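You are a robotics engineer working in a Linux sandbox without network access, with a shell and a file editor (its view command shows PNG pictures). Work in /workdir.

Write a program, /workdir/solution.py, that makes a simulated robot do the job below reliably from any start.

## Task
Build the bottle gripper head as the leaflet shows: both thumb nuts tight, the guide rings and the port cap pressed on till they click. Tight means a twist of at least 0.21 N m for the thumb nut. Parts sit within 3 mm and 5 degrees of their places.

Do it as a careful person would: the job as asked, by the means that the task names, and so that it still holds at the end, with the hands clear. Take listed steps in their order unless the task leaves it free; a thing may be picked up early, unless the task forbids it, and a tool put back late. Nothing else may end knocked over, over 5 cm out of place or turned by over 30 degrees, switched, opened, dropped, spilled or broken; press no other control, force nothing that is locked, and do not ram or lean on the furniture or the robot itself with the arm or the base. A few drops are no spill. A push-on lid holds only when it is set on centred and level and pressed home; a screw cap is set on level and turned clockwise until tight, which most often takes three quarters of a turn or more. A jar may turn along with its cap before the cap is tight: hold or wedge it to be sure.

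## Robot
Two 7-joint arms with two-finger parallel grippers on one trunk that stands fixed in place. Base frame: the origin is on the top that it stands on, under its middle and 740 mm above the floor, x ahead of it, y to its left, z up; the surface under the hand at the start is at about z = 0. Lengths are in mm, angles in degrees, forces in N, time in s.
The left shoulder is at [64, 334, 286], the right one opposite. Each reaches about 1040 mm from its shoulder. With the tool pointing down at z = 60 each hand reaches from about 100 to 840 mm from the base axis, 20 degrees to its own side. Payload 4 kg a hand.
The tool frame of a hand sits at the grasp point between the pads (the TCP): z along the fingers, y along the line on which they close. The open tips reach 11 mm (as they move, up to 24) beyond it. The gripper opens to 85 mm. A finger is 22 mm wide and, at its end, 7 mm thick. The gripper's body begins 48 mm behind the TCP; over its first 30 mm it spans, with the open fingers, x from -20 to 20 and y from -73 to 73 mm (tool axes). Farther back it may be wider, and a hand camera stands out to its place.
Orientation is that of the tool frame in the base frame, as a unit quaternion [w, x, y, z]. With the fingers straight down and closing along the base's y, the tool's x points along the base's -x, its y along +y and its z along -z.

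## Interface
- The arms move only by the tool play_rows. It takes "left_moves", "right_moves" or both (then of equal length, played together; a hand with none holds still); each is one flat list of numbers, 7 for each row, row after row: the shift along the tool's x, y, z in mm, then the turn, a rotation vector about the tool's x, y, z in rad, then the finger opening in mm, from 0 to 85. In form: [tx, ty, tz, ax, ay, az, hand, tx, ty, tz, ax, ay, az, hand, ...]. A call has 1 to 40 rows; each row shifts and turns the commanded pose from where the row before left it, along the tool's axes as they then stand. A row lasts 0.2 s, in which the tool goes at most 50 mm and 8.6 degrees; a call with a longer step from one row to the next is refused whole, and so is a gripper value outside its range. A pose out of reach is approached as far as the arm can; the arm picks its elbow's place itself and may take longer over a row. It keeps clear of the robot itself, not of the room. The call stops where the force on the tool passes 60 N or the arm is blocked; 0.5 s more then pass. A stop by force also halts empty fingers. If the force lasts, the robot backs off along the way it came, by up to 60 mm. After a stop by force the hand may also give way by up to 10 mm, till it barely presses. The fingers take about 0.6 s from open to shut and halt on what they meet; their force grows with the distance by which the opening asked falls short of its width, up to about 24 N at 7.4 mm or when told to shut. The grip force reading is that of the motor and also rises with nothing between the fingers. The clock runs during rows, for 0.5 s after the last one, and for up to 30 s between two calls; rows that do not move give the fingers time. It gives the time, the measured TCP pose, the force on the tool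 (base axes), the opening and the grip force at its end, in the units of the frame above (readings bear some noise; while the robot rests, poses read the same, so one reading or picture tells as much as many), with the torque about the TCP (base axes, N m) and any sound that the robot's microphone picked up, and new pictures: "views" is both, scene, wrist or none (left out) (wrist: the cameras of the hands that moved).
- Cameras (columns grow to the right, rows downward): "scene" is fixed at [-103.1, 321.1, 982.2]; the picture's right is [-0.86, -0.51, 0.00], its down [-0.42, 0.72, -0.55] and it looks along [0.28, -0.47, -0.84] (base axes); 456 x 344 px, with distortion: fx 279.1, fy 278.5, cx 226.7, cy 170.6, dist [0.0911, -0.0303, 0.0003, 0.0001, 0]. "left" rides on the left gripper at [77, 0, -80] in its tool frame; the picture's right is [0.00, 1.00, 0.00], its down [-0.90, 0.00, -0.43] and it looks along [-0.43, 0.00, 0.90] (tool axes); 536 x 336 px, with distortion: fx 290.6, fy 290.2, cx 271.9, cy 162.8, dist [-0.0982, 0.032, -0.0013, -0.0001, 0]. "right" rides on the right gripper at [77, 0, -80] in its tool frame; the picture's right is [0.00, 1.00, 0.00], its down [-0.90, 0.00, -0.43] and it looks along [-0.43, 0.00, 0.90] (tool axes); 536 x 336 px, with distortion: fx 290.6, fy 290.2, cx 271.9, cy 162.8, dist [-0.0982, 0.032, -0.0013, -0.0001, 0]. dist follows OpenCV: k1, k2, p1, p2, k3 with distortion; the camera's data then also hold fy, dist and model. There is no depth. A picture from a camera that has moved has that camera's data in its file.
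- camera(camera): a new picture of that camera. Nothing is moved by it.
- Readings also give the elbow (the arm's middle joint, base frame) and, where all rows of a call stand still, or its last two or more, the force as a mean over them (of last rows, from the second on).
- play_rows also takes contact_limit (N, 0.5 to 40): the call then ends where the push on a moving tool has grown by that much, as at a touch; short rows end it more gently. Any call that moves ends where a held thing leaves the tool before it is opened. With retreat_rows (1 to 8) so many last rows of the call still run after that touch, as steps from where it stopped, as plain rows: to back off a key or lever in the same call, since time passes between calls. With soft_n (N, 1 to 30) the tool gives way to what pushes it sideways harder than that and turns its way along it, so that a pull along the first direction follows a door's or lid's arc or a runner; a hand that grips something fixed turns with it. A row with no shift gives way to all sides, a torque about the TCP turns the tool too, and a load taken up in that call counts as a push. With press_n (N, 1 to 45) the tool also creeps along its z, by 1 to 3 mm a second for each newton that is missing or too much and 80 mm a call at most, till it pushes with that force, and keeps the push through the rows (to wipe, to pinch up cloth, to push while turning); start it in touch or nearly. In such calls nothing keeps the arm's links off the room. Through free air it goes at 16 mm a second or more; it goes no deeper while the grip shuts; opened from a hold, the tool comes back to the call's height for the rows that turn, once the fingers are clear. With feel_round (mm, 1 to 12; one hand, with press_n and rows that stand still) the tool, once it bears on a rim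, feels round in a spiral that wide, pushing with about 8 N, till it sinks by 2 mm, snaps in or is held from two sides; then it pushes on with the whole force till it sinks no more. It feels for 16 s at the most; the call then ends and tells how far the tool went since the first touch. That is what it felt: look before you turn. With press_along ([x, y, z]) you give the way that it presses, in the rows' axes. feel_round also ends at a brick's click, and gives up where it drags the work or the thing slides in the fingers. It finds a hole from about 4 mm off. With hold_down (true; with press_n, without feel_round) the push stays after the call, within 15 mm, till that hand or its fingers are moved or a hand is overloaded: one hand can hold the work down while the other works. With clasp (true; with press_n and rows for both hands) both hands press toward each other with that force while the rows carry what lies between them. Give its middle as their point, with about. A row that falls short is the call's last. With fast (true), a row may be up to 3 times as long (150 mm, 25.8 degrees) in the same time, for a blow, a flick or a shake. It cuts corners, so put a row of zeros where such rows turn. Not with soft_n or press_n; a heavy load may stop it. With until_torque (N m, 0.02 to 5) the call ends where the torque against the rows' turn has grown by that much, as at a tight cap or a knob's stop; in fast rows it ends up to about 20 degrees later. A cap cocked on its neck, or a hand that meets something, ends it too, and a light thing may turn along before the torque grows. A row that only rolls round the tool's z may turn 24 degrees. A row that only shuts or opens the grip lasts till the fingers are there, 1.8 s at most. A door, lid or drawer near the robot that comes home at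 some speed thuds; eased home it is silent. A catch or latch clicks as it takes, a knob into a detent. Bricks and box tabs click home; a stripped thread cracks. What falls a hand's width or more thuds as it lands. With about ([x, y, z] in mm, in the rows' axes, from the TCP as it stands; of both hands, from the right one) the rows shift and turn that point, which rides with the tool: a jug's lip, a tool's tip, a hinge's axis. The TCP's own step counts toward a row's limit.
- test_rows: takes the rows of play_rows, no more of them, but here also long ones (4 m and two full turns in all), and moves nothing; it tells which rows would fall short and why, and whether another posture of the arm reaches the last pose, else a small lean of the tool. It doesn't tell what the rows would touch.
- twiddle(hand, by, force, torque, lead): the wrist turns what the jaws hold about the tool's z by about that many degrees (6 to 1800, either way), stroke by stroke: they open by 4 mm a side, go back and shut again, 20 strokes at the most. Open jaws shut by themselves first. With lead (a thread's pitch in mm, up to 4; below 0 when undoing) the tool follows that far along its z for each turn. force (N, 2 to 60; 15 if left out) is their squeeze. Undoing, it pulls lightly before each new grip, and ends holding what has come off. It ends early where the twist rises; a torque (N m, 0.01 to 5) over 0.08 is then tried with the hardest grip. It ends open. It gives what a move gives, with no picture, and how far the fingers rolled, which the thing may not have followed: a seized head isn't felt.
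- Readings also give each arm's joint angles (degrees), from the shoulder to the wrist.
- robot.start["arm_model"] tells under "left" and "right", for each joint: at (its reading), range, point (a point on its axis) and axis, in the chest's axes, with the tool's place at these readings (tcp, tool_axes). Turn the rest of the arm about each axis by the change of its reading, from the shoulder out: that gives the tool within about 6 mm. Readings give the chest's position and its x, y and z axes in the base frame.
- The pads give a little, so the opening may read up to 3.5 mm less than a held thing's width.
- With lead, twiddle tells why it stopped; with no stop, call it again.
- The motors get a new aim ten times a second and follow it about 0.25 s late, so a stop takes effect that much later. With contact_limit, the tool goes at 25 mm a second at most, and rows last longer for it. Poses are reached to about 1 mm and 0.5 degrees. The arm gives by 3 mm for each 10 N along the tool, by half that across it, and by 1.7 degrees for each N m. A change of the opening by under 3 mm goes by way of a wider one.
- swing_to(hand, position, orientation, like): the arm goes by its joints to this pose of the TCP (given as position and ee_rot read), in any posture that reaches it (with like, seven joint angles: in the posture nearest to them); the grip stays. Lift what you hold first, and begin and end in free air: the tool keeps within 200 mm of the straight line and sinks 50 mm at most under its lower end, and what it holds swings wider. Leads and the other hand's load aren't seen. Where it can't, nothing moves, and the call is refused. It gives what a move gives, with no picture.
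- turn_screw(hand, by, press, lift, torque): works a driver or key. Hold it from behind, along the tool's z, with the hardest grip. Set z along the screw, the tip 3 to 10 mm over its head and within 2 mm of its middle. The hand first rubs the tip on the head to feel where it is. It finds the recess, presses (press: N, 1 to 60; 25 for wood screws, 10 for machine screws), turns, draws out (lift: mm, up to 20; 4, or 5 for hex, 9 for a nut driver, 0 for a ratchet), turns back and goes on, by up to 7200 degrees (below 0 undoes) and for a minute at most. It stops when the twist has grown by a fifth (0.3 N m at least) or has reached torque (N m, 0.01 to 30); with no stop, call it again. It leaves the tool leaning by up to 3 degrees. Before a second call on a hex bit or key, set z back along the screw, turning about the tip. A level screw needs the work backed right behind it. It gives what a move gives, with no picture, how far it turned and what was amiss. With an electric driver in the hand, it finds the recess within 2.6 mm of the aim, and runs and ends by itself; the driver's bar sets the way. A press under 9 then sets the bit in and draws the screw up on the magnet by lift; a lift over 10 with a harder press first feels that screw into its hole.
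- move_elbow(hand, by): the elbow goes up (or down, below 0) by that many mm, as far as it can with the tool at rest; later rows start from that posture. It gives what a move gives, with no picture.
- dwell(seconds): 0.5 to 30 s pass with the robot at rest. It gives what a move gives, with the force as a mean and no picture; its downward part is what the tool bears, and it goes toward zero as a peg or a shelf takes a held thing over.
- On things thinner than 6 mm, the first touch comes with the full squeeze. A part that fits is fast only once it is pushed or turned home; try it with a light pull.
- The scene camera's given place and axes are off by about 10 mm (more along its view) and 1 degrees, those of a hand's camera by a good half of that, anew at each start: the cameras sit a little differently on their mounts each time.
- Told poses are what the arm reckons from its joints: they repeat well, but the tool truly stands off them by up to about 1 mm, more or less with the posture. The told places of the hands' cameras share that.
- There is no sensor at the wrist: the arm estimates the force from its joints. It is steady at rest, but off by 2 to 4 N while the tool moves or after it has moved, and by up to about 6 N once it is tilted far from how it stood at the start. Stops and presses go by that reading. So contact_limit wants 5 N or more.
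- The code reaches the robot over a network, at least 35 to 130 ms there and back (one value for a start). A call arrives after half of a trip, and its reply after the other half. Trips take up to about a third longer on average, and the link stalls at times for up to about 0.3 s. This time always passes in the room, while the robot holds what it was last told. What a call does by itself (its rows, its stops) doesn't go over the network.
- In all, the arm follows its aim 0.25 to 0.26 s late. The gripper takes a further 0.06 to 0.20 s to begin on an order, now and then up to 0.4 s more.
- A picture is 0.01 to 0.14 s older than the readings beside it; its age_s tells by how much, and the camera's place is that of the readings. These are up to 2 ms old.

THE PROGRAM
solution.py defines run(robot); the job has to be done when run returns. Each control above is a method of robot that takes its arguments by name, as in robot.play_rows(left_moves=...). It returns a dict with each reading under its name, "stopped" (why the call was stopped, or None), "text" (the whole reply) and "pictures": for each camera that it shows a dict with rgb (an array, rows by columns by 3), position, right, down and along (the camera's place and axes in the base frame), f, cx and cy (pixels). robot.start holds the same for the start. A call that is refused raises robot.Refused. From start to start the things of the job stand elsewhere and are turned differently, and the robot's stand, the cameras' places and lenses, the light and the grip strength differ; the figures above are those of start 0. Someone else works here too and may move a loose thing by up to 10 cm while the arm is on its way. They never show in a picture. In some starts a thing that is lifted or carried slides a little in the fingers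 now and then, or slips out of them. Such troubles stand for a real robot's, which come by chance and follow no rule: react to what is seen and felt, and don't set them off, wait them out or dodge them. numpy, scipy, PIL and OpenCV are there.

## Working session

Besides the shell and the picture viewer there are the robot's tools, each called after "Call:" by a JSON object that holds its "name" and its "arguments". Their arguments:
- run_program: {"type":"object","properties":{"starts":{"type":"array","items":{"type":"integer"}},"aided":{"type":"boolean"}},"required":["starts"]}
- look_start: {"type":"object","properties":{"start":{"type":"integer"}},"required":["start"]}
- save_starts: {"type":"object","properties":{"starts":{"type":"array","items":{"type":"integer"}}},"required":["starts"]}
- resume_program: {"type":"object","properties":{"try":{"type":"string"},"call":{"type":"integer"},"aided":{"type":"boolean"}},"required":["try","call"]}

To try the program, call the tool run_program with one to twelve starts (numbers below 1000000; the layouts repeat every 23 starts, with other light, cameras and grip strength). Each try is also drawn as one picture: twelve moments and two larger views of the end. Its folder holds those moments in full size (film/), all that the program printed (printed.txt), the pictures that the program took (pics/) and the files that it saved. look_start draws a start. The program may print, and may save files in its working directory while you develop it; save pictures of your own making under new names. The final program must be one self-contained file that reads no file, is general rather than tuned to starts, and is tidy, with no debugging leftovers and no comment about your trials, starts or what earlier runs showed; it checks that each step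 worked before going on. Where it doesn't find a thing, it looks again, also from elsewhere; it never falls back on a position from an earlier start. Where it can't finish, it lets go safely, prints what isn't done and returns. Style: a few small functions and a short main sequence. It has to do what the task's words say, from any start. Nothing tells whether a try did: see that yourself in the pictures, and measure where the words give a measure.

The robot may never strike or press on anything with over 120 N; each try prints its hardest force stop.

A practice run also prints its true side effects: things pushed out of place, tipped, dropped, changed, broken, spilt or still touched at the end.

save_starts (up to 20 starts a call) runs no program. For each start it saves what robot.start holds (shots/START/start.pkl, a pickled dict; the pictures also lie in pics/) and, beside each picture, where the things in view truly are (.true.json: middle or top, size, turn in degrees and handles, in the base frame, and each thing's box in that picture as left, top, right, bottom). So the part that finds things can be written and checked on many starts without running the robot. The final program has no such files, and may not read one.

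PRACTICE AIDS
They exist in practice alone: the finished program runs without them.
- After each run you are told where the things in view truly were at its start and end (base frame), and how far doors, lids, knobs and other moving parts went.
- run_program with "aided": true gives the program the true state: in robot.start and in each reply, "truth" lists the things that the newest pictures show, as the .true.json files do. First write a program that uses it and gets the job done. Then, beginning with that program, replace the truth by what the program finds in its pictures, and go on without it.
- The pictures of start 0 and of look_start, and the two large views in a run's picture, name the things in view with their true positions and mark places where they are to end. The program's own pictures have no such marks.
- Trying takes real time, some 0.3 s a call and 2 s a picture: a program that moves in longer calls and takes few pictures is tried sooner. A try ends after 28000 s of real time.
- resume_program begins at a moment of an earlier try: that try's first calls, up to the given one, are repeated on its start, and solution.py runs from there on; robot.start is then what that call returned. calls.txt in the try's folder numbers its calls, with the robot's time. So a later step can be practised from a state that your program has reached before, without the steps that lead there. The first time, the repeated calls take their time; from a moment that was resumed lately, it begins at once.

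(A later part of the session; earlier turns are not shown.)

```bash
cd /workdir; ls dev runs | tail -80; wc -l dev/p*.py
```

```text
032_start3
032_start4
033_start46
033_start47
033_start48
033_start49
033_start50
033_start51
033_start52
033_start53
033_start54
033_start55
033_start56
033_start57
034_start58
034_start59
034_start60
034_start61
034_start62
034_start63
034_start64
034_start65
034_start66
034_start67
034_start68
034_start69
035_start66
035_start70
035_start71
035_start72
035_start73
035_start74
035_start75
035_start76
035_start77
035_start78
035_start79
035_start80
036_start71
037_start71
038_start103
038_start81
038_start83
038_start84
038_start85
038_start86
038_start87
038_start89
038_start91
038_start92
038_start94
038_start98
039_start104
039_start105
039_start106
039_start107
039_start108
039_start109
039_start110
039_start111
039_start112
039_start113
039_start83
039_start98
040_start106
041_start106
042_start114
042_start115
042_start116
042_start117
042_start118
042_start119
042_start120
042_start121
042_start122
042_start123
042_start124
042_start125
043_start118
044_start118
   56 dev/p0_head.py
  179 dev/p1_shapes.py
  152 dev/p2_vision.py
   59 dev/p3_find.py
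  154 dev/p4_detect.py
  147 dev/p5_arm.py
   95 dev/p6_scene.py
  581 dev/p7_job.py
   47 dev/plib.py
   16 dev/probe1.py
   30 dev/probe2.py
   18 dev/probe3.py
 1534 total
```

```bash
cd /workdir; cat dev/p0_head.py dev/p1_shapes.py dev/p5_arm.py
```

```text
"""Builds the bottle gripper head: buffer rings, bells, clamp plate, thumb nuts, liners, guide rings, port cap.

The hand cameras survey the table. Each part is then looked at from close by, gripped, and put on the manifold,
which is measured again before every fitting. Lengths are in mm and angles in degrees.
"""
import contextlib
import copy
import itertools

import cv2
import numpy as np
from scipy.optimize import least_squares
from scipy.spatial.transform import Rotation

UP = np.array([0.0, 0.0, 1.0])
RANDOM = np.random.default_rng(0)


class Trouble(Exception):
    """A step did not go as it should, and may be tried again. `lost` is a part that went missing, as last known."""

    def __init__(self, text, lost=None):
        super().__init__(text)
        self.lost = lost


class Refusal(Trouble):
    """The robot declined a move, and nothing moved."""


class DeadEnd(Exception):
    """The job cannot go on."""


def unit(v):
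    return v / (np.linalg.norm(v, axis=-1, keepdims=True) + 1e-9)


def turn(axes, *angles):
    """Rotation matrices for (arrays of) angles about the named axes."""
    angles = np.stack(np.broadcast_arrays(*angles), -1)
    matrices = Rotation.from_euler(axes, angles.reshape(-1, len(axes)), degrees=True).as_matrix()
    return matrices.reshape(*angles.shape[:-1], 3, 3)


def angle_between(R, Q):
    return np.degrees(Rotation.from_matrix(np.swapaxes(R, -1, -2) @ Q).magnitude())


def wrap(angle):
    return (angle + 180.0) % 360.0 - 180.0


def circle(radius, z=0.0, count=24):
    a = np.linspace(0, 2 * np.pi, count, endpoint=False)
    return np.c_[radius * np.cos(a), radius * np.sin(a), np.full(count, z)]


# ---------------------------------------------------------------- shapes

class Shape:
    """Solids of revolution about z (profile, x, y), boxes (low, high) and edge lines, in a thing's own frame."""

    def __init__(self, lathes=(), boxes=(), lines=()):
        self.lathes = [(np.array(profile, float), x, y) for profile, x, y in lathes]
        self.boxes = [np.array(box, float) for box in boxes]
        self.drums = [(x, y, r0, z0, r1, z1) for profile, x, y in self.lathes
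                      for (r0, z0), (r1, z1) in zip(profile, profile[1:]) if z1 > z0]
        self.hulls = [np.array(list(itertools.product(*box.T))) for box in self.boxes]
        self.lines = [np.array(line, float) for line in lines]
        self.lines += [corners[[i, i + bit]] for corners in self.hulls
                       for i in range(8) for bit in (1, 2, 4) if not i & bit]
        self.hulls += [np.vstack([circle(r0, z0), circle(r1, z1)]) + [x, y, 0] for x, y, r0, z0, r1, z1 in self.drums]

    def plus(self, other, at):
        """This shape with another one set into it."""
        lathes = [(profile + [0, at[2]], x + at[0], y + at[1]) for profile, x, y in other.lathes]
        return Shape(self.lathes + lathes, self.boxes + [box + at for box in other.boxes])

    def amid(self, other, at):
        """This shape as it shows when it is set into another one."""
        shape, whole = copy.copy(self), other.plus(self, at)
        shape.contains = lambda points: whole.contains(points + at)
        return shape

    def contains(self, points):
        """Where two solids overlap, one is a hole in the other."""
        inside = np.zeros(points.shape[:-1], bool)
        for low, high in self.boxes:
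            inside ^= np.all((points > low + 0.1) & (points < high - 0.1), -1)
        for profile, x, y in self.lathes:
            r, z = np.hypot(points[..., 0] - x, points[..., 1] - y), points[..., 2]
            near = r < profile[:, 0].max()
            r, z = r[near], z[near]
            for (r0, z0), (r1, z1) in zip(profile, np.roll(profile, 1, 0)):
                if z0 != z1:
                    inside[near] ^= ((z0 > z) != (z1 > z)) & (r < r0 + (z - z0) * (r1 - r0) / (z1 - z0) - 0.15)
        return inside

    def distance(self, points):
        """Distance to the shape with its hollows filled; a lower bound from 80 mm on."""
        corners, points = np.vstack(self.hulls), np.moveaxis(points, -1, 0).copy()
        distance = np.max([np.maximum(c.min() - v, v - c.max()) for c, v in zip(corners.T, points)], 0)
        near = x, y, z = points[:, distance < 80]
        gaps = [np.maximum(low[:, None] - near, near - high[:, None]) for low, high in self.boxes]
        gaps += [np.array([np.hypot(x - x0, y - y0) - max(r0, r1), np.maximum(z0 - z, z - z1)])
                 for x0, y0, r0, z0, r1, z1 in self.drums]
        distance[distance < 80] = np.min([np.linalg.norm(np.maximum(g, 0), axis=0) + np.minimum(g.max(0), 0) for g in gaps], 0)
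        return distance

    def visible(self, points, eye):
        steps = np.r_[1:10:1.0, 10:60:2.5, 60:150:6.0][:, None, None]
        return ~self.contains(points + steps * unit(eye - points)).any(0)

    def edges(self, eye):
        """Points on the edges and outlines that show from `eye`, and the edges' directions there."""
        points, along, lines = [], [], list(self.lines)
        for profile, x, y in self.lathes:
            for r, z in profile[profile[:, 0] > 0]:
                rim = circle(r, z, int(10 + 1.2 * r))
                points.append(rim + [x, y, 0])
                along.append(np.cross(UP, rim) / r)
        for x, y, r0, z0, r1, z1 in self.drums:
            away = np.hypot(eye[0] - x, eye[1] - y)
            if abs(r0 - r1) < 1.5 and r0 < away:
                for a in np.arctan2(eye[1] - y, eye[0] - x) + np.array([1, -1]) * np.arccos(r0 / away):
                    lines.append(np.array([[x + r * np.cos(a), y + r * np.sin(a), z] for r, z in ((r0, z0), (r1, z1))]))
        for a, b in lines:
            count = int(np.clip(np.linalg.norm(b - a) / 4, 2, 30))
            points.append(np.linspace(a, b, 2 * count + 1)[1::2])
            along.append(np.tile(unit(b - a), (count, 1)))
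        points, along = np.vstack(points), np.vstack(along)
        free = self.visible(points, eye)
        return points[free], along[free]


class Thing:
    """A shape at a pose. `kind` is set for the parts."""

    def __init__(self, shape, p, R=np.eye(3), kind=None):
        self.shape, self.p, self.R, self.kind = shape, np.array(p, float), R, kind

    def world(self, points):
        return np.asarray(points, float) @ self.R.T + self.p

    def local(self, points):
        return (points - self.p) @ self.R

    def distance(self, points):
        return self.shape.distance(self.local(points))

    def way_up(self):
        """1 if upright, 0 if on its side (the plate: if it leans steeply), -1 if upside down."""
        return 0 if self.kind is PLATE and abs(self.R[2, 1]) > 0.5 else round(self.R[2, 2])

    def flipped(self):
        return self.at(self.world([0, 0, self.kind.height]), self.R @ turn('x', 180))

    def middle(self):
        return self.world([0, 0, self.kind.height / 2])

    def hulls(self):
        return [self.world(hull) for hull in self.shape.hulls]

    def at(self, p, R):
        return Thing(self.shape, p, R, self.kind)

    def within(self, frame):
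        return self.at(frame.local(self.p), frame.R.T @ self.R)

    def out_of(self, frame):
        return self.at(frame.world(self.p), frame.R @ self.R)


class Kind:
    """A sort of part. It is gripped across `width` with the finger tips `grip` above its foot. On the manifold it
    goes to `places`, meets its counterpart at the height `entry` and sits at `seat`; the fingers bring it to within
    `short` of that."""

    def __init__(self, name, colour, shape, width, grip, places, entry, seat, short=0.0, clicks=False):
        self.name, self.colour, self.shape, self.width, self.grip = name, colour, shape, width, grip
        self.seats = [np.array([x, y, seat]) for x, y in places]
        self.entry, self.short, self.clicks = entry, short, clicks
        self.radius, _, self.height = np.vstack(shape.hulls).max(0)
        if shape.boxes:
            self.spins, self.skin = np.array([0, 180]), np.mgrid[-165:166:22, -29:30:29, 0:7:6].reshape(3, -1).T
            self.top = np.array([(x, y, 6) for x in (-125, -50, -33, 33, 50, 125) for y in (-20, 0, 20)])
        else:
            self.spins = np.arange(0, 360, 10)
            self.skin = np.vstack([circle(self.radius, 0, 10)] + [circle(width / 2, self.height / n, 10) for n in (1, 2)])
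            self.top = np.vstack([circle(share * width, self.height) for share in (0.3, 0.375, 0.45)])

    def at(self, p, R=np.eye(3)):
        return Thing(self.shape, p, R, self)

    def lying(self, p, yaw):
        """A round part on its side over the spot p. A bell leans from its flange down to its rim."""
        foot = p + self.radius * UP - turn('z', yaw)[:, 0] * self.height / 2
        return self.at(foot, turn('ZY', yaw, 94 if self is BELL else 90))


def post(radius, low, high, x=0.0, y=0.0):
    return [(0, low), (radius, low), (radius, high), (0, high)], x, y


def lathe(*profile):
    return Shape([(profile, 0, 0)])


NIPPLES, STUDS, PORT = [(0, 0), (-82.5, 0), (82.5, 0)], [(-147, 0), (147, 0)], (0, -62)
RING = Kind('buffer ring', 'red', lathe((6.5, 0), (19.6, 0), (19.6, 8), (6.5, 8)), 39, 1.5, NIPPLES, 66.5, 45)
BELL = Kind('gripper bell', 'black',
            lathe((6.5, 0), (27.5, 0), (27.5, 6), (22.2, 6), (22.2, 70), (19.5, 70), (19.5, 18), (6.5, 18)),
            44, 42, NIPPLES, 66.5, 53)
PLATE = Kind('clamp plate', 'blue',
             Shape([post(23, 0.1, 5.9, *at) for at in NIPPLES] + [post(4.5, 0.1, 5.9, *at) for at in STUDS],
                   [[(-165, -29, 0), (165, 29, 6)]]), 58, -6, [(0, 0)], 123, 59.5, short=18)
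NUT = Kind('thumb nut', 'amber', lathe((4, 0), (9.5, 0), (9.5, 13), (14, 13), (14, 28), (4, 28)),
           28, 14, STUDS, 77.3, 73.5)
LINER = Kind('rubber liner', 'amber', lathe((15, 0), (18.2, 0), (18.2, 51), (15, 51)),
             37, 37, NIPPLES, 123, 71.5, short=18)
GUIDE = Kind('guide ring', 'white', lathe((22.3, 0), (27.2, 0), (27.2, 20), (23.3, 20), (15.7, 12), (15.7, 9), (22.3, 9)),
             54, 7, NIPPLES, 123, 115, clicks=True)
CAP = Kind('port cap', 'green', lathe((0, 0), (11, 0), (11, 24), (0, 24)), 22, 10, [PORT], 46, 34, clicks=True)
ROUND_KINDS = RING, BELL, NUT, LINER, GUIDE, CAP

MANIFOLD = Shape(
    [post(6, 45, 66.5, *at) for at in NIPPLES] + [post(6, 34, 46, *PORT)]
    + [([(0, 45), (9, 45), (9, 59.5), (3.8, 59.5), (3.8, 77.3), (0, 77.3)], *at) for at in STUDS],
    [[(-166.8, -30, 21), (166.8, 30, 45)], [(-15.3, -77, 20), (15.3, -30, 34)]]
    + [[(x - 11.7, y, 0), (x + 11.7, y + 22, 4)] for x in (-125, 125) for y in (-54, 32)])
LEAFLET_FACE = Shape(lines=[[(-210, 0, 1), (210, 0, 1)]] + [[(x, 0, 1), (x, 150, 260)] for x in (-210, 210)])
LEAFLET = Shape(boxes=[[(-212, 0.577 * z - 2, z), (212, 195, z + 18)] for z in range(0, 270, 18)])
CAMERA_MAST = Shape([post(50, 0, 60), post(30, 60, 80), post(20, 102, 118, -80)]
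                    + [post(25, z, z + 45, 17 - z / 4) for z in range(100, 800, 45)], [[(-120, -30, 80), (70, 30, 102)]])


# ---------------------------------------------------------------- the arms

UPPER_ARM, FOREARM, WRIST = 421.0, 314.0, 310.0
JOINT_LOW = np.array([-172, -122, -172, 14, -172, -114, -170])
JOINT_HIGH = np.array([172, 122, 172, 143.5, 172, 114, 170])


def facing(heading, pitch=0.0, roll=0.0):
    """Tool axes with the fingers down. The camera looks toward `heading`; the fingers lean that way by `pitch`."""
    return turn('ZYX', heading, -pitch, roll) * [-1, 1, -1]


def hand_spheres(width):
    """The hand at this opening, as spheres (x, y, z, radius) in the tool frame."""
    h, t = width / 2, tip_reach(width)
    half = [(x, h + 3.5, t - 3.5, 3.5) for x in (-7.5, 0, 7.5)]
    half += [(x, h + 7, t - z, 7.5) for x in (-5, 5) for z in (12, 23, 34)]
    half += [(x, y, z, 10.5) for x in (-9.5, 9.5)
             for y, z in ((h + 6, t - 47), (h + 23, t - 52), (58, -58 - width / 3), (10, -59))]
    half += [(0, 30, -80, 24), (58, 22, -152, 33)]
    middle = [(-40, 0, -103, 27), (50, 0, -100, 22), (80, 0, -100, 26), (0, 0, -112, 42)]
    middle += [(0, 0, -z, 48) for z in (150, 200, 255, 310)]
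    return np.array(half + [(x, -y, z, r) for x, y, z, r in half] + middle)


class Arm:
    """One arm. A `stance` is a tool pose around the shoulder: the wrist's azimuth and distance, the TCP's height,
    and the tool's heading (from that azimuth), pitch and roll. Moves between stances keep the joints in range."""

    def __init__(self, robot, side):
        self.robot, self.side, self.sign = robot, side, 1 if side == 'left' else -1
        self.shoulder = np.array([60.0, 330.0 * self.sign, 286.0])
        self.trunk = Thing(Shape([post(48, 0, 170), post(62, 170, 340), post(48, 0, 170, 0, -660 * self.sign),
                                  post(75, 170, 800, 0, -660 * self.sign)]), self.shoulder * [1, 1, 0])
        self.camera, self.hand, self.opening, self.held = Camera(), None, 85.0, None
        self.clicked = self.stuck = False
        self.read(robot.start)

    def read(self, reply):
        w, x, y, z = reply[self.side + '_ee_rot']
        before, self.hand = self.hand, Thing(None, reply[self.side + '_position'], Rotation.from_quat([x, y, z, w]).as_matrix())
        self.width, self.joints = reply[self.side + '_grip_width'], reply[self.side + '_joint angles']
        self.clicked |= 'snap' in reply.get('text', '')
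        if not self.held:
            self.first_width = self.width
        elif self.width < self.first_width - 8:
            lost, self.held, back = self.held.out_of(self.hand), None, before.p - self.hand.p
            lost.p += unit(back) * min(np.linalg.norm(back), 200)  # the call ends a little after the slip
            raise Trouble(f'a {lost.kind.name} slipped out of the fingers', lost)

    def call(self, control, **arguments):
        try:
            self.read(control(**arguments))
        except self.robot.Refused as refusal:
            raise Refusal(f'a move was refused ({refusal})') from refusal

    def posture(self, p, R):
        """For tool poses: the joint angles with the elbow up, and points along the arm."""
        wrist = p - WRIST * R[:, :, 2]
        x, y, z = (wrist - self.shoulder).T
        cosine = (x * x + y * y + z * z - UPPER_ARM ** 2 - FOREARM ** 2) / (2 * UPPER_ARM * FOREARM)
        bend = np.arccos(np.clip(cosine, -1, 1))
        lean = np.arctan2(np.hypot(x, y), z) - np.arctan2(FOREARM * np.sin(bend), UPPER_ARM + FOREARM * np.cos(bend))
        azimuth, lean, bend = np.degrees([np.arctan2(y, x), lean, bend])
        a, b, c = Rotation.from_matrix(turn('YZ', -lean - bend, -azimuth) @ R).as_euler('ZYZ', degrees=True).T
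        flip = np.abs(a) > 90
        joints = np.c_[-azimuth, lean, 0 * lean, bend, wrap(a + 180 * flip), np.where(flip, -b, b), wrap(c + 180 * ~flip)]
        elbow = self.shoulder + UPPER_ARM * turn('ZY', azimuth, lean)[:, :, 2]
        links = [elbow + share * (end - elbow) for end in (wrist, self.shoulder) for share in (0.1, 0.4, 0.7)]
        return joints * [self.sign, 1, 1, 1, self.sign, 1, self.sign], np.stack(links, 1)

    def stance(self, p, R):
        x, y, _ = p - WRIST * R[:, 2] - self.shoulder
        heading, nose, roll = Rotation.from_matrix(R * [-1, 1, -1]).as_euler('ZYX', degrees=True)
        azimuth = np.degrees(np.arctan2(y, x))
        return np.array([azimuth, np.hypot(x, y), p[2], (heading - azimuth) % 360, -nose, roll])

    def pose(self, stances):
        azimuth, reach, z, heading, pitch, roll = np.transpose(stances)
        R = facing(azimuth + heading, pitch, roll)
        p = self.shoulder + turn('z', azimuth)[..., 0] * reach[..., None] + WRIST * R[..., 2]
        p[..., 2] = z
        return p, R

    def mirrored(self, azimuth, reach, z, heading, pitch):
        """This arm's version of a stance of the left arm."""
        return np.array([azimuth * self.sign, reach, z, heading * self.sign % 360, pitch, 0.0])

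    def course(self, stances):
        """The stances, one a row, that lead from the present pose through the given ones."""
        rows = [self.stance(self.hand.p, self.hand.R)]
        for stance in stances:
            p, R = self.pose(np.linspace(rows[-1], stance, 11))
            steps = max(np.linalg.norm(np.diff(p, axis=0), axis=1).max() / 44, angle_between(R[:-1], R[1:]).max() / 7.8)
            rows.extend(np.linspace(rows[-1], stance, int(np.ceil(10 * steps - 1e-3)) + 1)[1:])
        return np.array(rows)

    def play(self, places=(), axes=(), rest=0, start=None, **options):
        """Moves the tool through these poses, one a row, and then rests for some rows."""
        rows, (p, R) = [], start or (self.hand.p, self.hand.R)
        for q, Q in zip(places, axes):
            rows.append([*(q - p) @ R, *Rotation.from_matrix(R.T @ Q).as_rotvec(), self.opening])
            p, R = q, Q
        rows += rest * [[0, 0, 0, 0, 0, 0, self.opening]]
        self.call(self.robot.play_rows, **{self.side + '_moves': np.ravel(rows).tolist()}, **options)

    def line(self, p, R=None, step=40.0, **options):
        """Moves the tool straight to a pose. Returns how far from it the tool ended."""
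        start, turning = self.hand, Rotation.from_matrix(self.hand.R.T @ (self.hand.R if R is None else R))
        count = np.clip(np.ceil(max(np.linalg.norm(p - start.p) / step, np.degrees(turning.magnitude()) / 8)), 1, 40)
        shares = np.arange(1, count + 1)[:, None] / count
        self.play(start.p + shares * (p - start.p), start.R @ Rotation.from_rotvec(shares * turning.as_rotvec()).as_matrix(),
                  **options)
        return np.linalg.norm(p - self.hand.p)

    def follow(self, stances):
        """Moves through these stances, and tells whether it got there. An arm that falls short rises into the open."""
        rows = self.course(stances)[1:]
        for first in range(0, len(rows), 40):
            p, R = self.pose(rows[first:first + 40])
            self.play(p, R)
            if np.linalg.norm(p[-1] - self.hand.p) > 3 and self.line(p[-1], R[-1]) > 5 or angle_between(R[-1], self.hand.R) > 3:
                self.stuck = True
                self.line(self.hand.p + max(400 - self.hand.p[2], 0) * UP)
                return False
        return True

    def wound_up(self):
        """Whether the arm has drifted far from the posture that its moves are planned for."""
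        planned, _ = self.posture(self.hand.p[None], self.hand.R[None])
        return self.stuck or abs(self.joints[0] - planned[0, 0]) > 90

    def swing(self, stance):
        p, R = self.pose(stance)
        x, y, z, w = Rotation.from_matrix(R).as_quat().tolist()
        like = self.posture(p[None], R[None])[0][0].tolist()
        self.call(self.robot.swing_to, hand=self.side, position=p.tolist(), orientation=[w, x, y, z], like=like)
        self.stuck = False

    def set_fingers(self, opening):
        self.held, self.opening = None, float(opening)
        self.play(rest=3)

    def picture(self):
        return View(self.robot.camera(camera=self.side)['pictures'][self.side], self.camera, self.hand, self.width)
```

```bash
cd /workdir; cat dev/p6_scene.py; sed -n 1,290p dev/p7_job.py
```

```text
# ---------------------------------------------------------------- what is where, and what is safe

GRAZE = 5.0  # a part that lies against something may seem to reach this far into it


class Scene:
    """The manifold with what is fitted on it, the loose parts, the fixed things, the places where battens may lie,
    and how high unknown things may stand on each patch of the table."""

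    PATCHES = np.moveaxis(np.mgrid[-400:1100:10, -1100:1100:10, 0:1][..., 0], 0, -1).astype(float)

    def __init__(self):
        self.head, self.loose, self.fixed, self.uneven = None, [], [Thing(CAMERA_MAST, [0, 0, 0])], []
        self.clutter = np.full(self.PATCHES.shape[:2], 80.0)

    def carve(self, view):
        """Whatever lies in front of bare table is free."""
        for z in (0, 20, 40, 60):
            free = view.read('table', self.PATCHES + z * UP)
            self.clutter[free] = np.minimum(self.clutter[free], z)

    def clutter_at(self, points):
        cells = np.round((points[..., :2] - self.PATCHES[0, 0, :2]) / 10).astype(int)
        return self.clutter[tuple(np.clip(cells[..., i], 0, self.clutter.shape[i] - 1) for i in (0, 1))]

    def stock(self, kind):
        return [part for part in self.loose if part.kind is kind]

    def alike(self, part):
        """The loose parts of the same kind in the same place."""
        return [other for other in self.stock(part.kind) if np.linalg.norm(other.middle() - part.middle()) < part.kind.radius]

    def forget(self, part):
        self.loose = [other for other in self.loose if other not in self.alike(part)]

    def note(self, views, count, fallen=None, **region):
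        """Brings the loose round parts up to date with these views. Those of the kind `fallen` may have tipped over."""
        views = [view.without(self.fixed + [self.head]) for view in views]
        sorts = [(kind, False) for kind in ROUND_KINDS] + [(fallen, True)] * (fallen in ROUND_KINDS)
        hits = [hit for kind, lying in sorts for hit in find_parts(views, kind, count, lying, **region) if hit[1] > 0.55]
        hits += [(part, 0.7) for part in self.loose if part.kind is not PLATE and min(likeness(part, view) for view in views) >= 0]
        self.loose = self.stock(PLATE)
        for part, _ in sorted(hits, key=lambda hit: -hit[1]):
            core, apart = part.middle() * [[1, 1, 1], [1, 1, 0.1]], {PLATE: 0, part.kind: 0.8}
            if all(thing.distance(core).min() > apart.get(thing.kind, 0.4) * part.kind.radius for thing in self.loose + [self.head]):
                self.loose.append(part)
                self.clutter[part.distance(self.PATCHES + part.middle()[2] * UP) < 8] = 0

    def note_plate(self, fits, least):
        plate, share = best_fit(fits)
        if share > least:
            self.loose = [part for part in self.loose if part.kind is not PLATE] + [plate]

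    def risk(self, arm, p, R, opening, load=None, without=None, scale=4.0):
        """For tool poses: a measure of how near the arm and its load come to anything, and the joints to their
        ends. Infinite on contact."""
        hand = hand_spheres(opening)
        spheres = np.vstack([hand, np.insert(load.world(load.kind.skin), 3, -GRAZE, 1)]) if load else hand
        centres, radii = p[:, None] + spheres[:, :3] @ np.swapaxes(R, 1, 2), spheres[:, 3]
        joints, links = arm.posture(p, R)
        near = [part for part in self.loose if part is not without
                and np.linalg.norm(p - part.p, axis=1).min() < part.kind.radius + 260]
        gaps = np.c_[np.min([thing.distance(centres) for thing in [self.head, arm.trunk, *self.fixed, *near]], 0) - radii,
                     np.min([thing.distance(links) for thing in self.fixed], 0) - 50]
        lowest, slack = centres[..., 2] - radii, np.minimum(joints - JOINT_LOW, JOINT_HIGH - joints)
        risk = (np.exp(-np.maximum(gaps, 0) / scale).sum(1) + 2 * np.exp(-np.maximum(slack, 0) / 4).sum(1)
                + np.maximum(self.clutter_at(centres) - lowest, 0)[:, :len(hand)].sum(1) / 100
                + (joints[:, 4] / 70) ** 2 + (joints[:, 6] / 150) ** 6)
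        return np.where((gaps.min(1) > 0.3) & (lowest.min(1) > 0.3) & (slack.min(1) > 0), risk, np.inf)

    def route(self, arm, p, R):
        """Stances that take the tool safely to a pose: up, around the shoulder, and down."""
        ends, least, best = np.array([arm.stance(arm.hand.p, arm.hand.R), arm.stance(p, R)]), np.inf, None
        for detour in (0, 1, 1, 2, 2):
            routes = []
            for lift, z, reach, upright in itertools.product((0, 185), (190, 250, 320, 400), (0, 240, 320, 430, 560), (0, 1)):
                raised, vias = ends.copy(), ends * [1, 1, 1, 1, 1 - upright, 1]
                raised[:, 2] = np.maximum(ends[:, 2], lift)
                vias[:, 1], vias[:, 2] = reach or ends[:, 1], np.maximum(ends[:, 2], z)
                routes.append([raised[0], *vias + detour * RANDOM.normal(0, [10, 20, 0, 25, 8, 0], (2, 6)), raised[1], ends[1]])
            for stances in sorted(routes, key=lambda route: np.abs(np.diff([ends[0], *route], axis=0) / [6, 44, 44, 8, 8, 8]).max(1).sum()):
                rows = arm.course(stances)
                if len(rows) > least:
                    break
                places, axes = arm.pose(np.linspace(rows, np.vstack([rows[1:], ends[1]]), 4)[1:].reshape(-1, 6))
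                risks = self.risk(arm, places, axes, arm.width, arm.held, scale=7)
                rising = (np.hypot(*(places - arm.hand.p)[:, :2].T) < 10) & (places[:, 2] >= arm.hand.p[2])
                cost = len(rows) + np.where(rising, np.minimum(risks, 100), risks).sum()
                if cost < least:
                    least, best = cost, stances
            if best:
                return best
        raise Trouble(f'the {arm.side} arm has no free way')


# ---------------------------------------------------------------- choosing grips

MARGIN, HOVER = 10.0, 70.0
BRUSH = 1.7  # the finger tips go this much lower for the thin plate, so that they brush the table
BRIDGE = 42.0  # the opening with a finger in each of two holes of the plate
THREAD_PITCH, THREAD_LENGTH = 1.25, 8.0
SLIDES = (0, 0), (50, 0), (-50, 0), (0, 22), (0, -22)
STEEP, ASLANT = (0, 7, -7, 14, -14, 22, -22), (33, -33, 45, -45)
PITCHES = {1: (STEEP, ASLANT), 0: (ASLANT, (70, -70)), -1: (ASLANT, (0,))}  # by way up: the plain ones, the others


def grips(part, plain):
    """Ways to hold a part, as (cost, the part in the tool frame). The plain ones are central. They lean little if
    the part is upright; if not, they hold it aslant, so that the hand can give it a quarter turn."""
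    kind, way_up, found = part.kind, part.way_up(), []
    if kind is PLATE and way_up == 0:
        return pinches() + bridges(-10, (0, 14, -14, 28, -28))
    offsets = {PLATE: [(41, 0), (-41, 0)], GUIDE: [(7.5, 0), (-7.5, 0), (0, 19.2), (0, -19.2)]}.get(kind, [(7.5, 0), (-7.5, 0)])
    upright = max(kind.grip, 1.2 - max(part.p[2] - kind.width / 2 * abs(part.R[2, 1]), 0))
    lowest = {1: upright, 0: max(kind.grip - 5, 2), -1: 2}[way_up]
    for pitch in PITCHES[way_up][0] + PITCHES[way_up][1] * (not plain):
        R, lean = facing(0, pitch).T, np.radians(pitch)
        for extra, (x, y) in enumerate([(np.clip(pitch / 2, -5, 5), 0)] + offsets * (way_up > 0 and not plain)):
            height = (2 if y else lowest) + 11 * abs(np.sin(lean))
            if kind is PLATE or height - x * np.tan(lean) < kind.height - (4 if way_up else 3):
                grip = kind.at(tip_reach(kind.width - 2 * abs(y)) * UP - R @ [x, y, height], R)
                cost = (pitch / (8 if kind is PLATE else 20)) ** 2 if way_up > 0 else 3 + abs(abs(pitch) - 45) / 10
                found.append((cost + min(extra, 1), grip.flipped() if way_up < 0 else grip))
    return found + bridges(upright, STEEP[:5]) * (kind is PLATE and not plain)


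def bridges(lowest, pitches):
    """Ways to hold the plate with a finger in each of two holes."""
    found = []
    for pitch, x in itertools.product(pitches, (41.25, -41.25)):
        R, height = facing(90, pitch).T, lowest + 11 * abs(np.sin(np.radians(pitch)))
        found.append((8 + abs(pitch), PLATE.at(tip_reach(BRIDGE) * UP - R @ [x, 0, height], R)))
    return found


def pinches():
    """Ways to hold the plate across its thickness, at one of its long edges."""
    found = []
    for pitch, x, side in itertools.product(STEEP, (0, 41, -41), (1, -1)):
        R = facing(0, pitch).T @ turn('x', 90 * side)
        found.append(((pitch / 10) ** 2 + abs(x) / 41, PLATE.at(tip_reach(PLATE.height) * UP - R @ [x, 11 * side, 3], R)))
    return found


def grip_width(grip):
    """The opening of a grip: across the part or, off its middle, across its wall or from hole to hole."""
    if abs(grip.R[1, 2]) > 0.7:
        return grip.kind.height
    return BRIDGE if abs(grip.p[1]) > 30 else grip.kind.width - 2 * abs(grip.p[1])


def levelled(part):
    """The poses of a part that the fingers may follow, the best first. They take a leaning plate by its corners, so
    its poses are tipped back about its lower edge: a little or, where room is short, all the way."""
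    if part.kind is not PLATE or part.way_up() == 0:
        return [part]
    roll = np.arcsin(part.R[2, 1])
    tips = sorted({np.clip(roll, -most, most) for most in np.radians([8, 13, 90])}, key=abs)
    return [part.at(part.p + (7 * abs(roll - tip) - 29 * abs(tip)) * UP, part.R @ turn('x', -np.degrees(tip))) for tip in tips]


def above(spot):
    """Where a part is brought before it is lowered onto a spot: the fingers may reach below the plate."""
    return spot.at(spot.p + 12 * UP * (spot.kind is PLATE), spot.R)


def posed(spots, way_up):
    """Upright spots, with the part turned this way up. The plate is to lean so that it falls flat."""
    if way_up == 0 and spots and spots[0].kind is PLATE:
        return [spot.at(spot.p + 22 * UP, spot.R @ turn('x', roll)) for spot in spots for roll in (50, -50)]
    if way_up == 0:
        return [spot.kind.lying(spot.p, yaw) for i, spot in enumerate(spots) for yaw in 45 * i + np.arange(0, 360, 90)]
    return [spot if way_up > 0 else spot.flipped() for spot in spots]


def hand_poses(grip, goal, spins):
    """The tool poses that have a gripped part at `goal`, spun about its axis by each of `spins`."""
    R = goal.R @ turn('z', spins) @ grip.R.T
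    return goal.p - R @ grip.p, R


def best_way(scene, arm, p, R, rise, slides, *fingers, **things):
    """For each tool pose: the cost of getting between it and the open, and the sideways slide that this begins
    with. `slides` are the choices, along the tool's x and y."""
    slides = np.array([unit(R @ [x, y, 0] * [1, 1, 0]) * np.hypot(x, y) + 3 * UP * bool(x or y) for x, y in slides])
    home = (arm.shoulder - p) * [1, 1, 0]
    home *= np.maximum(1 - 330 / np.linalg.norm(home, axis=1, keepdims=True), 0)
    offsets = np.array([share * slides + UP for share in (0, 0.3)] + [slides + z * UP for z in (1, 12, 28, rise / 2, rise)]
                       + [slides + (rise + 100) * UP + share * home for share in (0.3, 0.6)])
    risks = scene.risk(arm, (p + offsets).reshape(-1, 3), np.tile(R, (offsets[..., 0, 0].size, 1, 1)), *fingers, **things)
    risks = risks.reshape(offsets.shape[:-1])
    costs = risks[:-2].mean(0) + np.minimum(risks[-2:].sum(0), 4) + 3 * (np.arange(len(slides)) > 0)[:, None]
    return costs.min(0), slides[costs.argmin(0), np.arange(len(p))]


# ---------------------------------------------------------------- the job

SURVEY = [(-25, 400, 470, 180, -45), (-55, 400, 480, 180, -15), (-45, 420, 420, 255, 0), (-20, 380, 450, 180, -15),
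          (-10, 400, 430, 95, 0), (25, 330, 480, 180, -20), (65, 380, 470, 180, -8), (100, 330, 450, 130, -5)]


class Job:
    """One arm works at a time; the other waits, turned outward."""

    def __init__(self, robot):
        self.arms, self.scene, self.views = [Arm(robot, 'left'), Arm(robot, 'right')], Scene(), []
        self.busy, self.whim, self.missing, self.hunches, self.blocked = self.arms[1], 0.0, None, [], []

    def survey(self):
        """Looks over the table with both hands, and again from other stances until the manifold shows."""
        for nudge in (0, 12, -12):
            stops = np.array(SURVEY) + [nudge, 0, 0, 0, 0]
            for arm in self.arms:
                arm.line(arm.hand.p + [-20, 0, max(370 - arm.hand.p[2], 0)])
            left, right = self.arms
            right.swing(right.mirrored(*stops[-1]))
            left.swing(left.mirrored(*stops[0]))
            self.scene, self.views = Scene(), []
            self.take_in(np.vstack([self.sweep(left, stops), self.sweep(right, stops[::-1])]))
            if self.scene.head:
                return
        raise DeadEnd('the manifold was not found')

    def sweep(self, arm, stops):
        """Takes a picture at each stop and corrects the camera by them. Returns the details that they share."""
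        for stop in stops:
            arm.follow([arm.mirrored(*stop)])
            self.views.append(arm.picture())
        return calibrate(self.views[-len(stops):])

    def take_in(self, details):
        scene = self.scene
        scene.fixed += filter(None, [find_leaflet(self.views, details)])
        views = [view.without(scene.fixed) for view in self.views]
        head, share = find_manifold(views)
        if share > 0.3:
            scene.head = head
            scene.note_plate([find_plate(views, 12)], 0.4)
            scene.uneven = scene.stock(PLATE)
            for view in views:
                scene.carve(view)
            scene.note(self.views, 8)

    def travel(self, arm, p, R, opening=None):
        """Takes an arm to a pose. Fingers that are to change their opening travel at the narrower one."""
        if self.busy is not arm:
            self.park()
            self.busy = arm
        if opening and opening < arm.opening:
            arm.set_fingers(opening)
        if arm.wound_up():
            self.unwind(arm)
        if not arm.follow(self.scene.route(arm, p, R)):
            raise Trouble(f'the {arm.side} arm fell short of its way')
        if opening and opening > arm.opening:
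            arm.set_fingers(opening)

    def unwind(self, arm):
        """Swings the joints back, in the open and with the upper arm nearly upright, where that hardly moves the hand.
        The upper arm should end leaning to the side that it leans to now."""
        arm.follow(self.scene.route(arm, *arm.pose(arm.mirrored(30, 310, 420, 180, 0))))
        arm.call(arm.robot.move_elbow, hand=arm.side, by=200)
        for outward in np.copysign(25, arm.joints[1]) * np.array([1, 2, -1]):
            with contextlib.suppress(Refusal):
                return arm.swing(arm.mirrored(30, 310 + outward, 420, 180, 0))

    def park(self):
        self.travel(self.busy, *self.busy.pose(self.busy.mirrored(90, 360, 400, 180, 0)))

    def look(self, arm):
        self.views.append(arm.picture())
        self.scene.carve(self.views[-1])
        return self.views[-1]

    def look_at(self, spot):
        """Looks at a spot from a direction that is safe, clear, new and otherwise left to chance."""
        scene, R = self.scene, facing(*np.mgrid[0:360:20, -25:30:15].reshape(2, -1))
        sights = R @ [0.3, 0, -0.95] * np.linspace(30, 330, 16)[:, None, None] + spot
        hidden = np.min([thing.distance(sights) for thing in scene.fixed + scene.loose + [scene.head]], (0, 1)) < 5
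        stale = np.linalg.norm(sights[-1] - self.views[-1].eye, axis=1) < 130
        p = sights[-1] - R @ [77, 0, -80]
        costs = np.array([scene.risk(arm, p, R, 85) + (arm is not self.busy) for arm in self.arms])
        costs += 4 * hidden + 3 * stale + 2 * RANDOM.random(len(p))
        side, i = np.unravel_index(costs.argmin(), costs.shape)
        if np.isinf(costs.min()):
            raise Trouble('a spot cannot be looked at')
        self.travel(self.arms[side], p[i], R[i], 85)
        return self.look(self.arms[side])

    def search(self, kind, spots, looks=1):
        """Looks at one spot after another until there is one more part of this kind. Tells whether there is."""
        scene, known = self.scene, len(self.scene.stock(kind))
        for spot in spots:
            with contextlib.suppress(Trouble):
                views = [self.look_at(spot * [1, 1, 0]) for _ in range(looks)]
                scene.note(views, 4, kind, middle=spot[:2], half=(300, 300))
                if kind is PLATE:
                    tipped = find_tipped_plate([view.without(scene.fixed) for view in self.views[-4:]], spot * [1, 1, 0])
                    scene.note_plate([tipped] + [find_plate(views, z) for z in (5, 25, 50)], 0.55)
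            if len(scene.stock(kind)) > known:
                return True
        return False

    def find(self, kind):
        """Searches for a part: where one went missing or half showed, under the plate, and all over the table."""
        scene = self.scene
        views = [view.without(scene.fixed + scene.loose + [scene.head]) for view in self.views[:2 * len(SURVEY)]]
        faint = [] if kind is PLATE else sorted(find_parts(views, kind, 8), key=lambda hit: -hit[1])
        hunches = self.hunches[:-3:-1] + [part for part, _ in faint if scene.clutter_at(part.p) > 0][:2]
        if self.search(kind, [part.p for part in hunches]):
            return
        for plate in scene.stock(PLATE) * (kind is RING):
            self.hunches.append(plate)
            self.move(*self.plan([plate], None, 0))
            if self.search(kind, plate.world([[0, 0, 0], [-120, 0, 0], [120, 0, 0]])):
                return
        spots = np.mgrid[-100:700:250, -750:751:250, 0:1].reshape(3, -1).T
        if not self.search(kind, 2 * sorted(spots, key=lambda spot: np.linalg.norm(spot - scene.head.p))):
            raise DeadEnd(f'no {kind.name} was found within reach')

    def best_pose(self, arm, grip, goal, rise, taken=None, sliding=False):
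        """The safest way for an arm to put a gripped part at `goal`, or to take it (`taken`) from there. Returns the
        cost, the tool's pose, and the slides on the way in and on the way out."""
        p, R = map(np.vstack, zip(*[hand_poses(grip, pose, grip.kind.spins) for pose in levelled(goal)]))
        steep = goal.kind is PLATE and goal.way_up() == 0
        slides, width = SLIDES if sliding and not steep else SLIDES[:1], grip_width(grip)
        cost, way_in = best_way(self.scene, arm, p, R, rise, slides[:3], width + MARGIN, without=taken)
        way_out = way_in
        if steep:
            way_in = -25 * R[:, :, 2]
        elif taken:
            leaving, way_out = best_way(self.scene, arm, p + 2 * UP, R, rise, slides, width, grip, without=taken)
            cost += leaving / 4
        cost += 3 * (np.arange(len(p)) // len(grip.kind.spins)) + angle_between(arm.hand.R, R) / 900
        cost += sum(8 * (np.linalg.norm(p - hand.p, axis=1) < 20) * (R[:, :, 1] @ hand.R[:, 1]) ** 16 for hand in self.blocked)
        cost += self.whim * RANDOM.random(len(p))
        i = cost.argmin()
        return cost[i], Thing(None, p[i], R[i]), way_in[i], way_out[i]

    def costs(self, choices, *goal):
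        """For each arm and grip, the cost of its best pose."""
        return np.array([[cost / 2 + self.best_pose(arm, grip, *goal)[0] + 0.2 * (arm is not self.busy)
                          for cost, grip in choices] for arm in self.arms]) + self.whim * RANDOM.random(len(choices))

    def free_spots(self, part, goal):
        """A few places on bare table, between a part and its goal, where the part has room."""
        scene, kind, chosen = self.scene, part.kind, []
        spots = [kind.at([x, y, 0], turn('z', yaw)) for x in range(160, 561, 40)
                 for y in range(-400, 401, 40) for yaw in ((0, 45, 90, 135) if kind is PLATE else (0,))]
        skins = np.array([spot.world(kind.skin) for spot in spots])
        things = [(thing, 0) for thing in scene.fixed + scene.loose + [scene.head]] + [(thing, 35) for thing in scene.uneven]
        room = np.min([thing.distance(skins + z * UP) - margin for thing, margin in things for z in (0, 25)], (0, 2))
        bare = np.all([scene.clutter_at(skins + shift).max(1) == 0 for shift in [0, *circle(15, 0, 4)]], 0)
        ranks = [np.linalg.norm(spot.p - (part.p + goal.p) / 2) - 6 * min(gap, 50) for spot, gap in zip(spots, room)]
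        for i in np.argsort(ranks):
            if bare[i] and room[i] > 12 and all(np.linalg.norm(spots[i].p - other.p) > 110 for other in chosen):
                chosen.append(spots[i])
        return chosen[:5]

    def relays(self, part, goal, rise):
        """Spots on the table where a part is upright, nearer to upright or at least has room, each with the cost of
        going on from there."""
        places, again = self.free_spots(part, goal or part), grips(part.kind.at([0, 0, 0]), False)
        onward = self.costs(again, goal, rise) if goal else 0
        for way_up in range(part.way_up(), min(part.way_up() + 2, 2)):
            for spot in posed(places, way_up):
                taking = self.costs(again if way_up > 0 else grips(spot, True), spot, HOVER, part)
                yield spot, 2 + np.min(taking + (onward if way_up > 0 else 20 - 20 * way_up))

    def options(self, part, goal, rise, plain, relay):
        """Moves for one part, as (cost, part, arm, grip, spot)."""
        choices, ways = grips(part, plain), []
        taking = self.costs(choices, part, HOVER, part, not plain)
        possible = np.isfinite(taking).any(0)
        choices, taking = list(itertools.compress(choices, possible)), taking[:, possible]
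        if choices and relay:
            ways = [(taking + self.costs(choices, above(spot), HOVER, part) + onward, spot)
                    for spot, onward in self.relays(part, goal, rise)]
        elif choices and goal and part.R[2, 2] > np.cos(np.radians(6)):
            ways = [(taking + self.costs(choices, goal, rise), None)]
        for costs, spot in ways:
            arm, choice = np.unravel_index(costs.argmin(), costs.shape)
            yield costs.min(), part, self.arms[arm], choices[choice][1], spot
```

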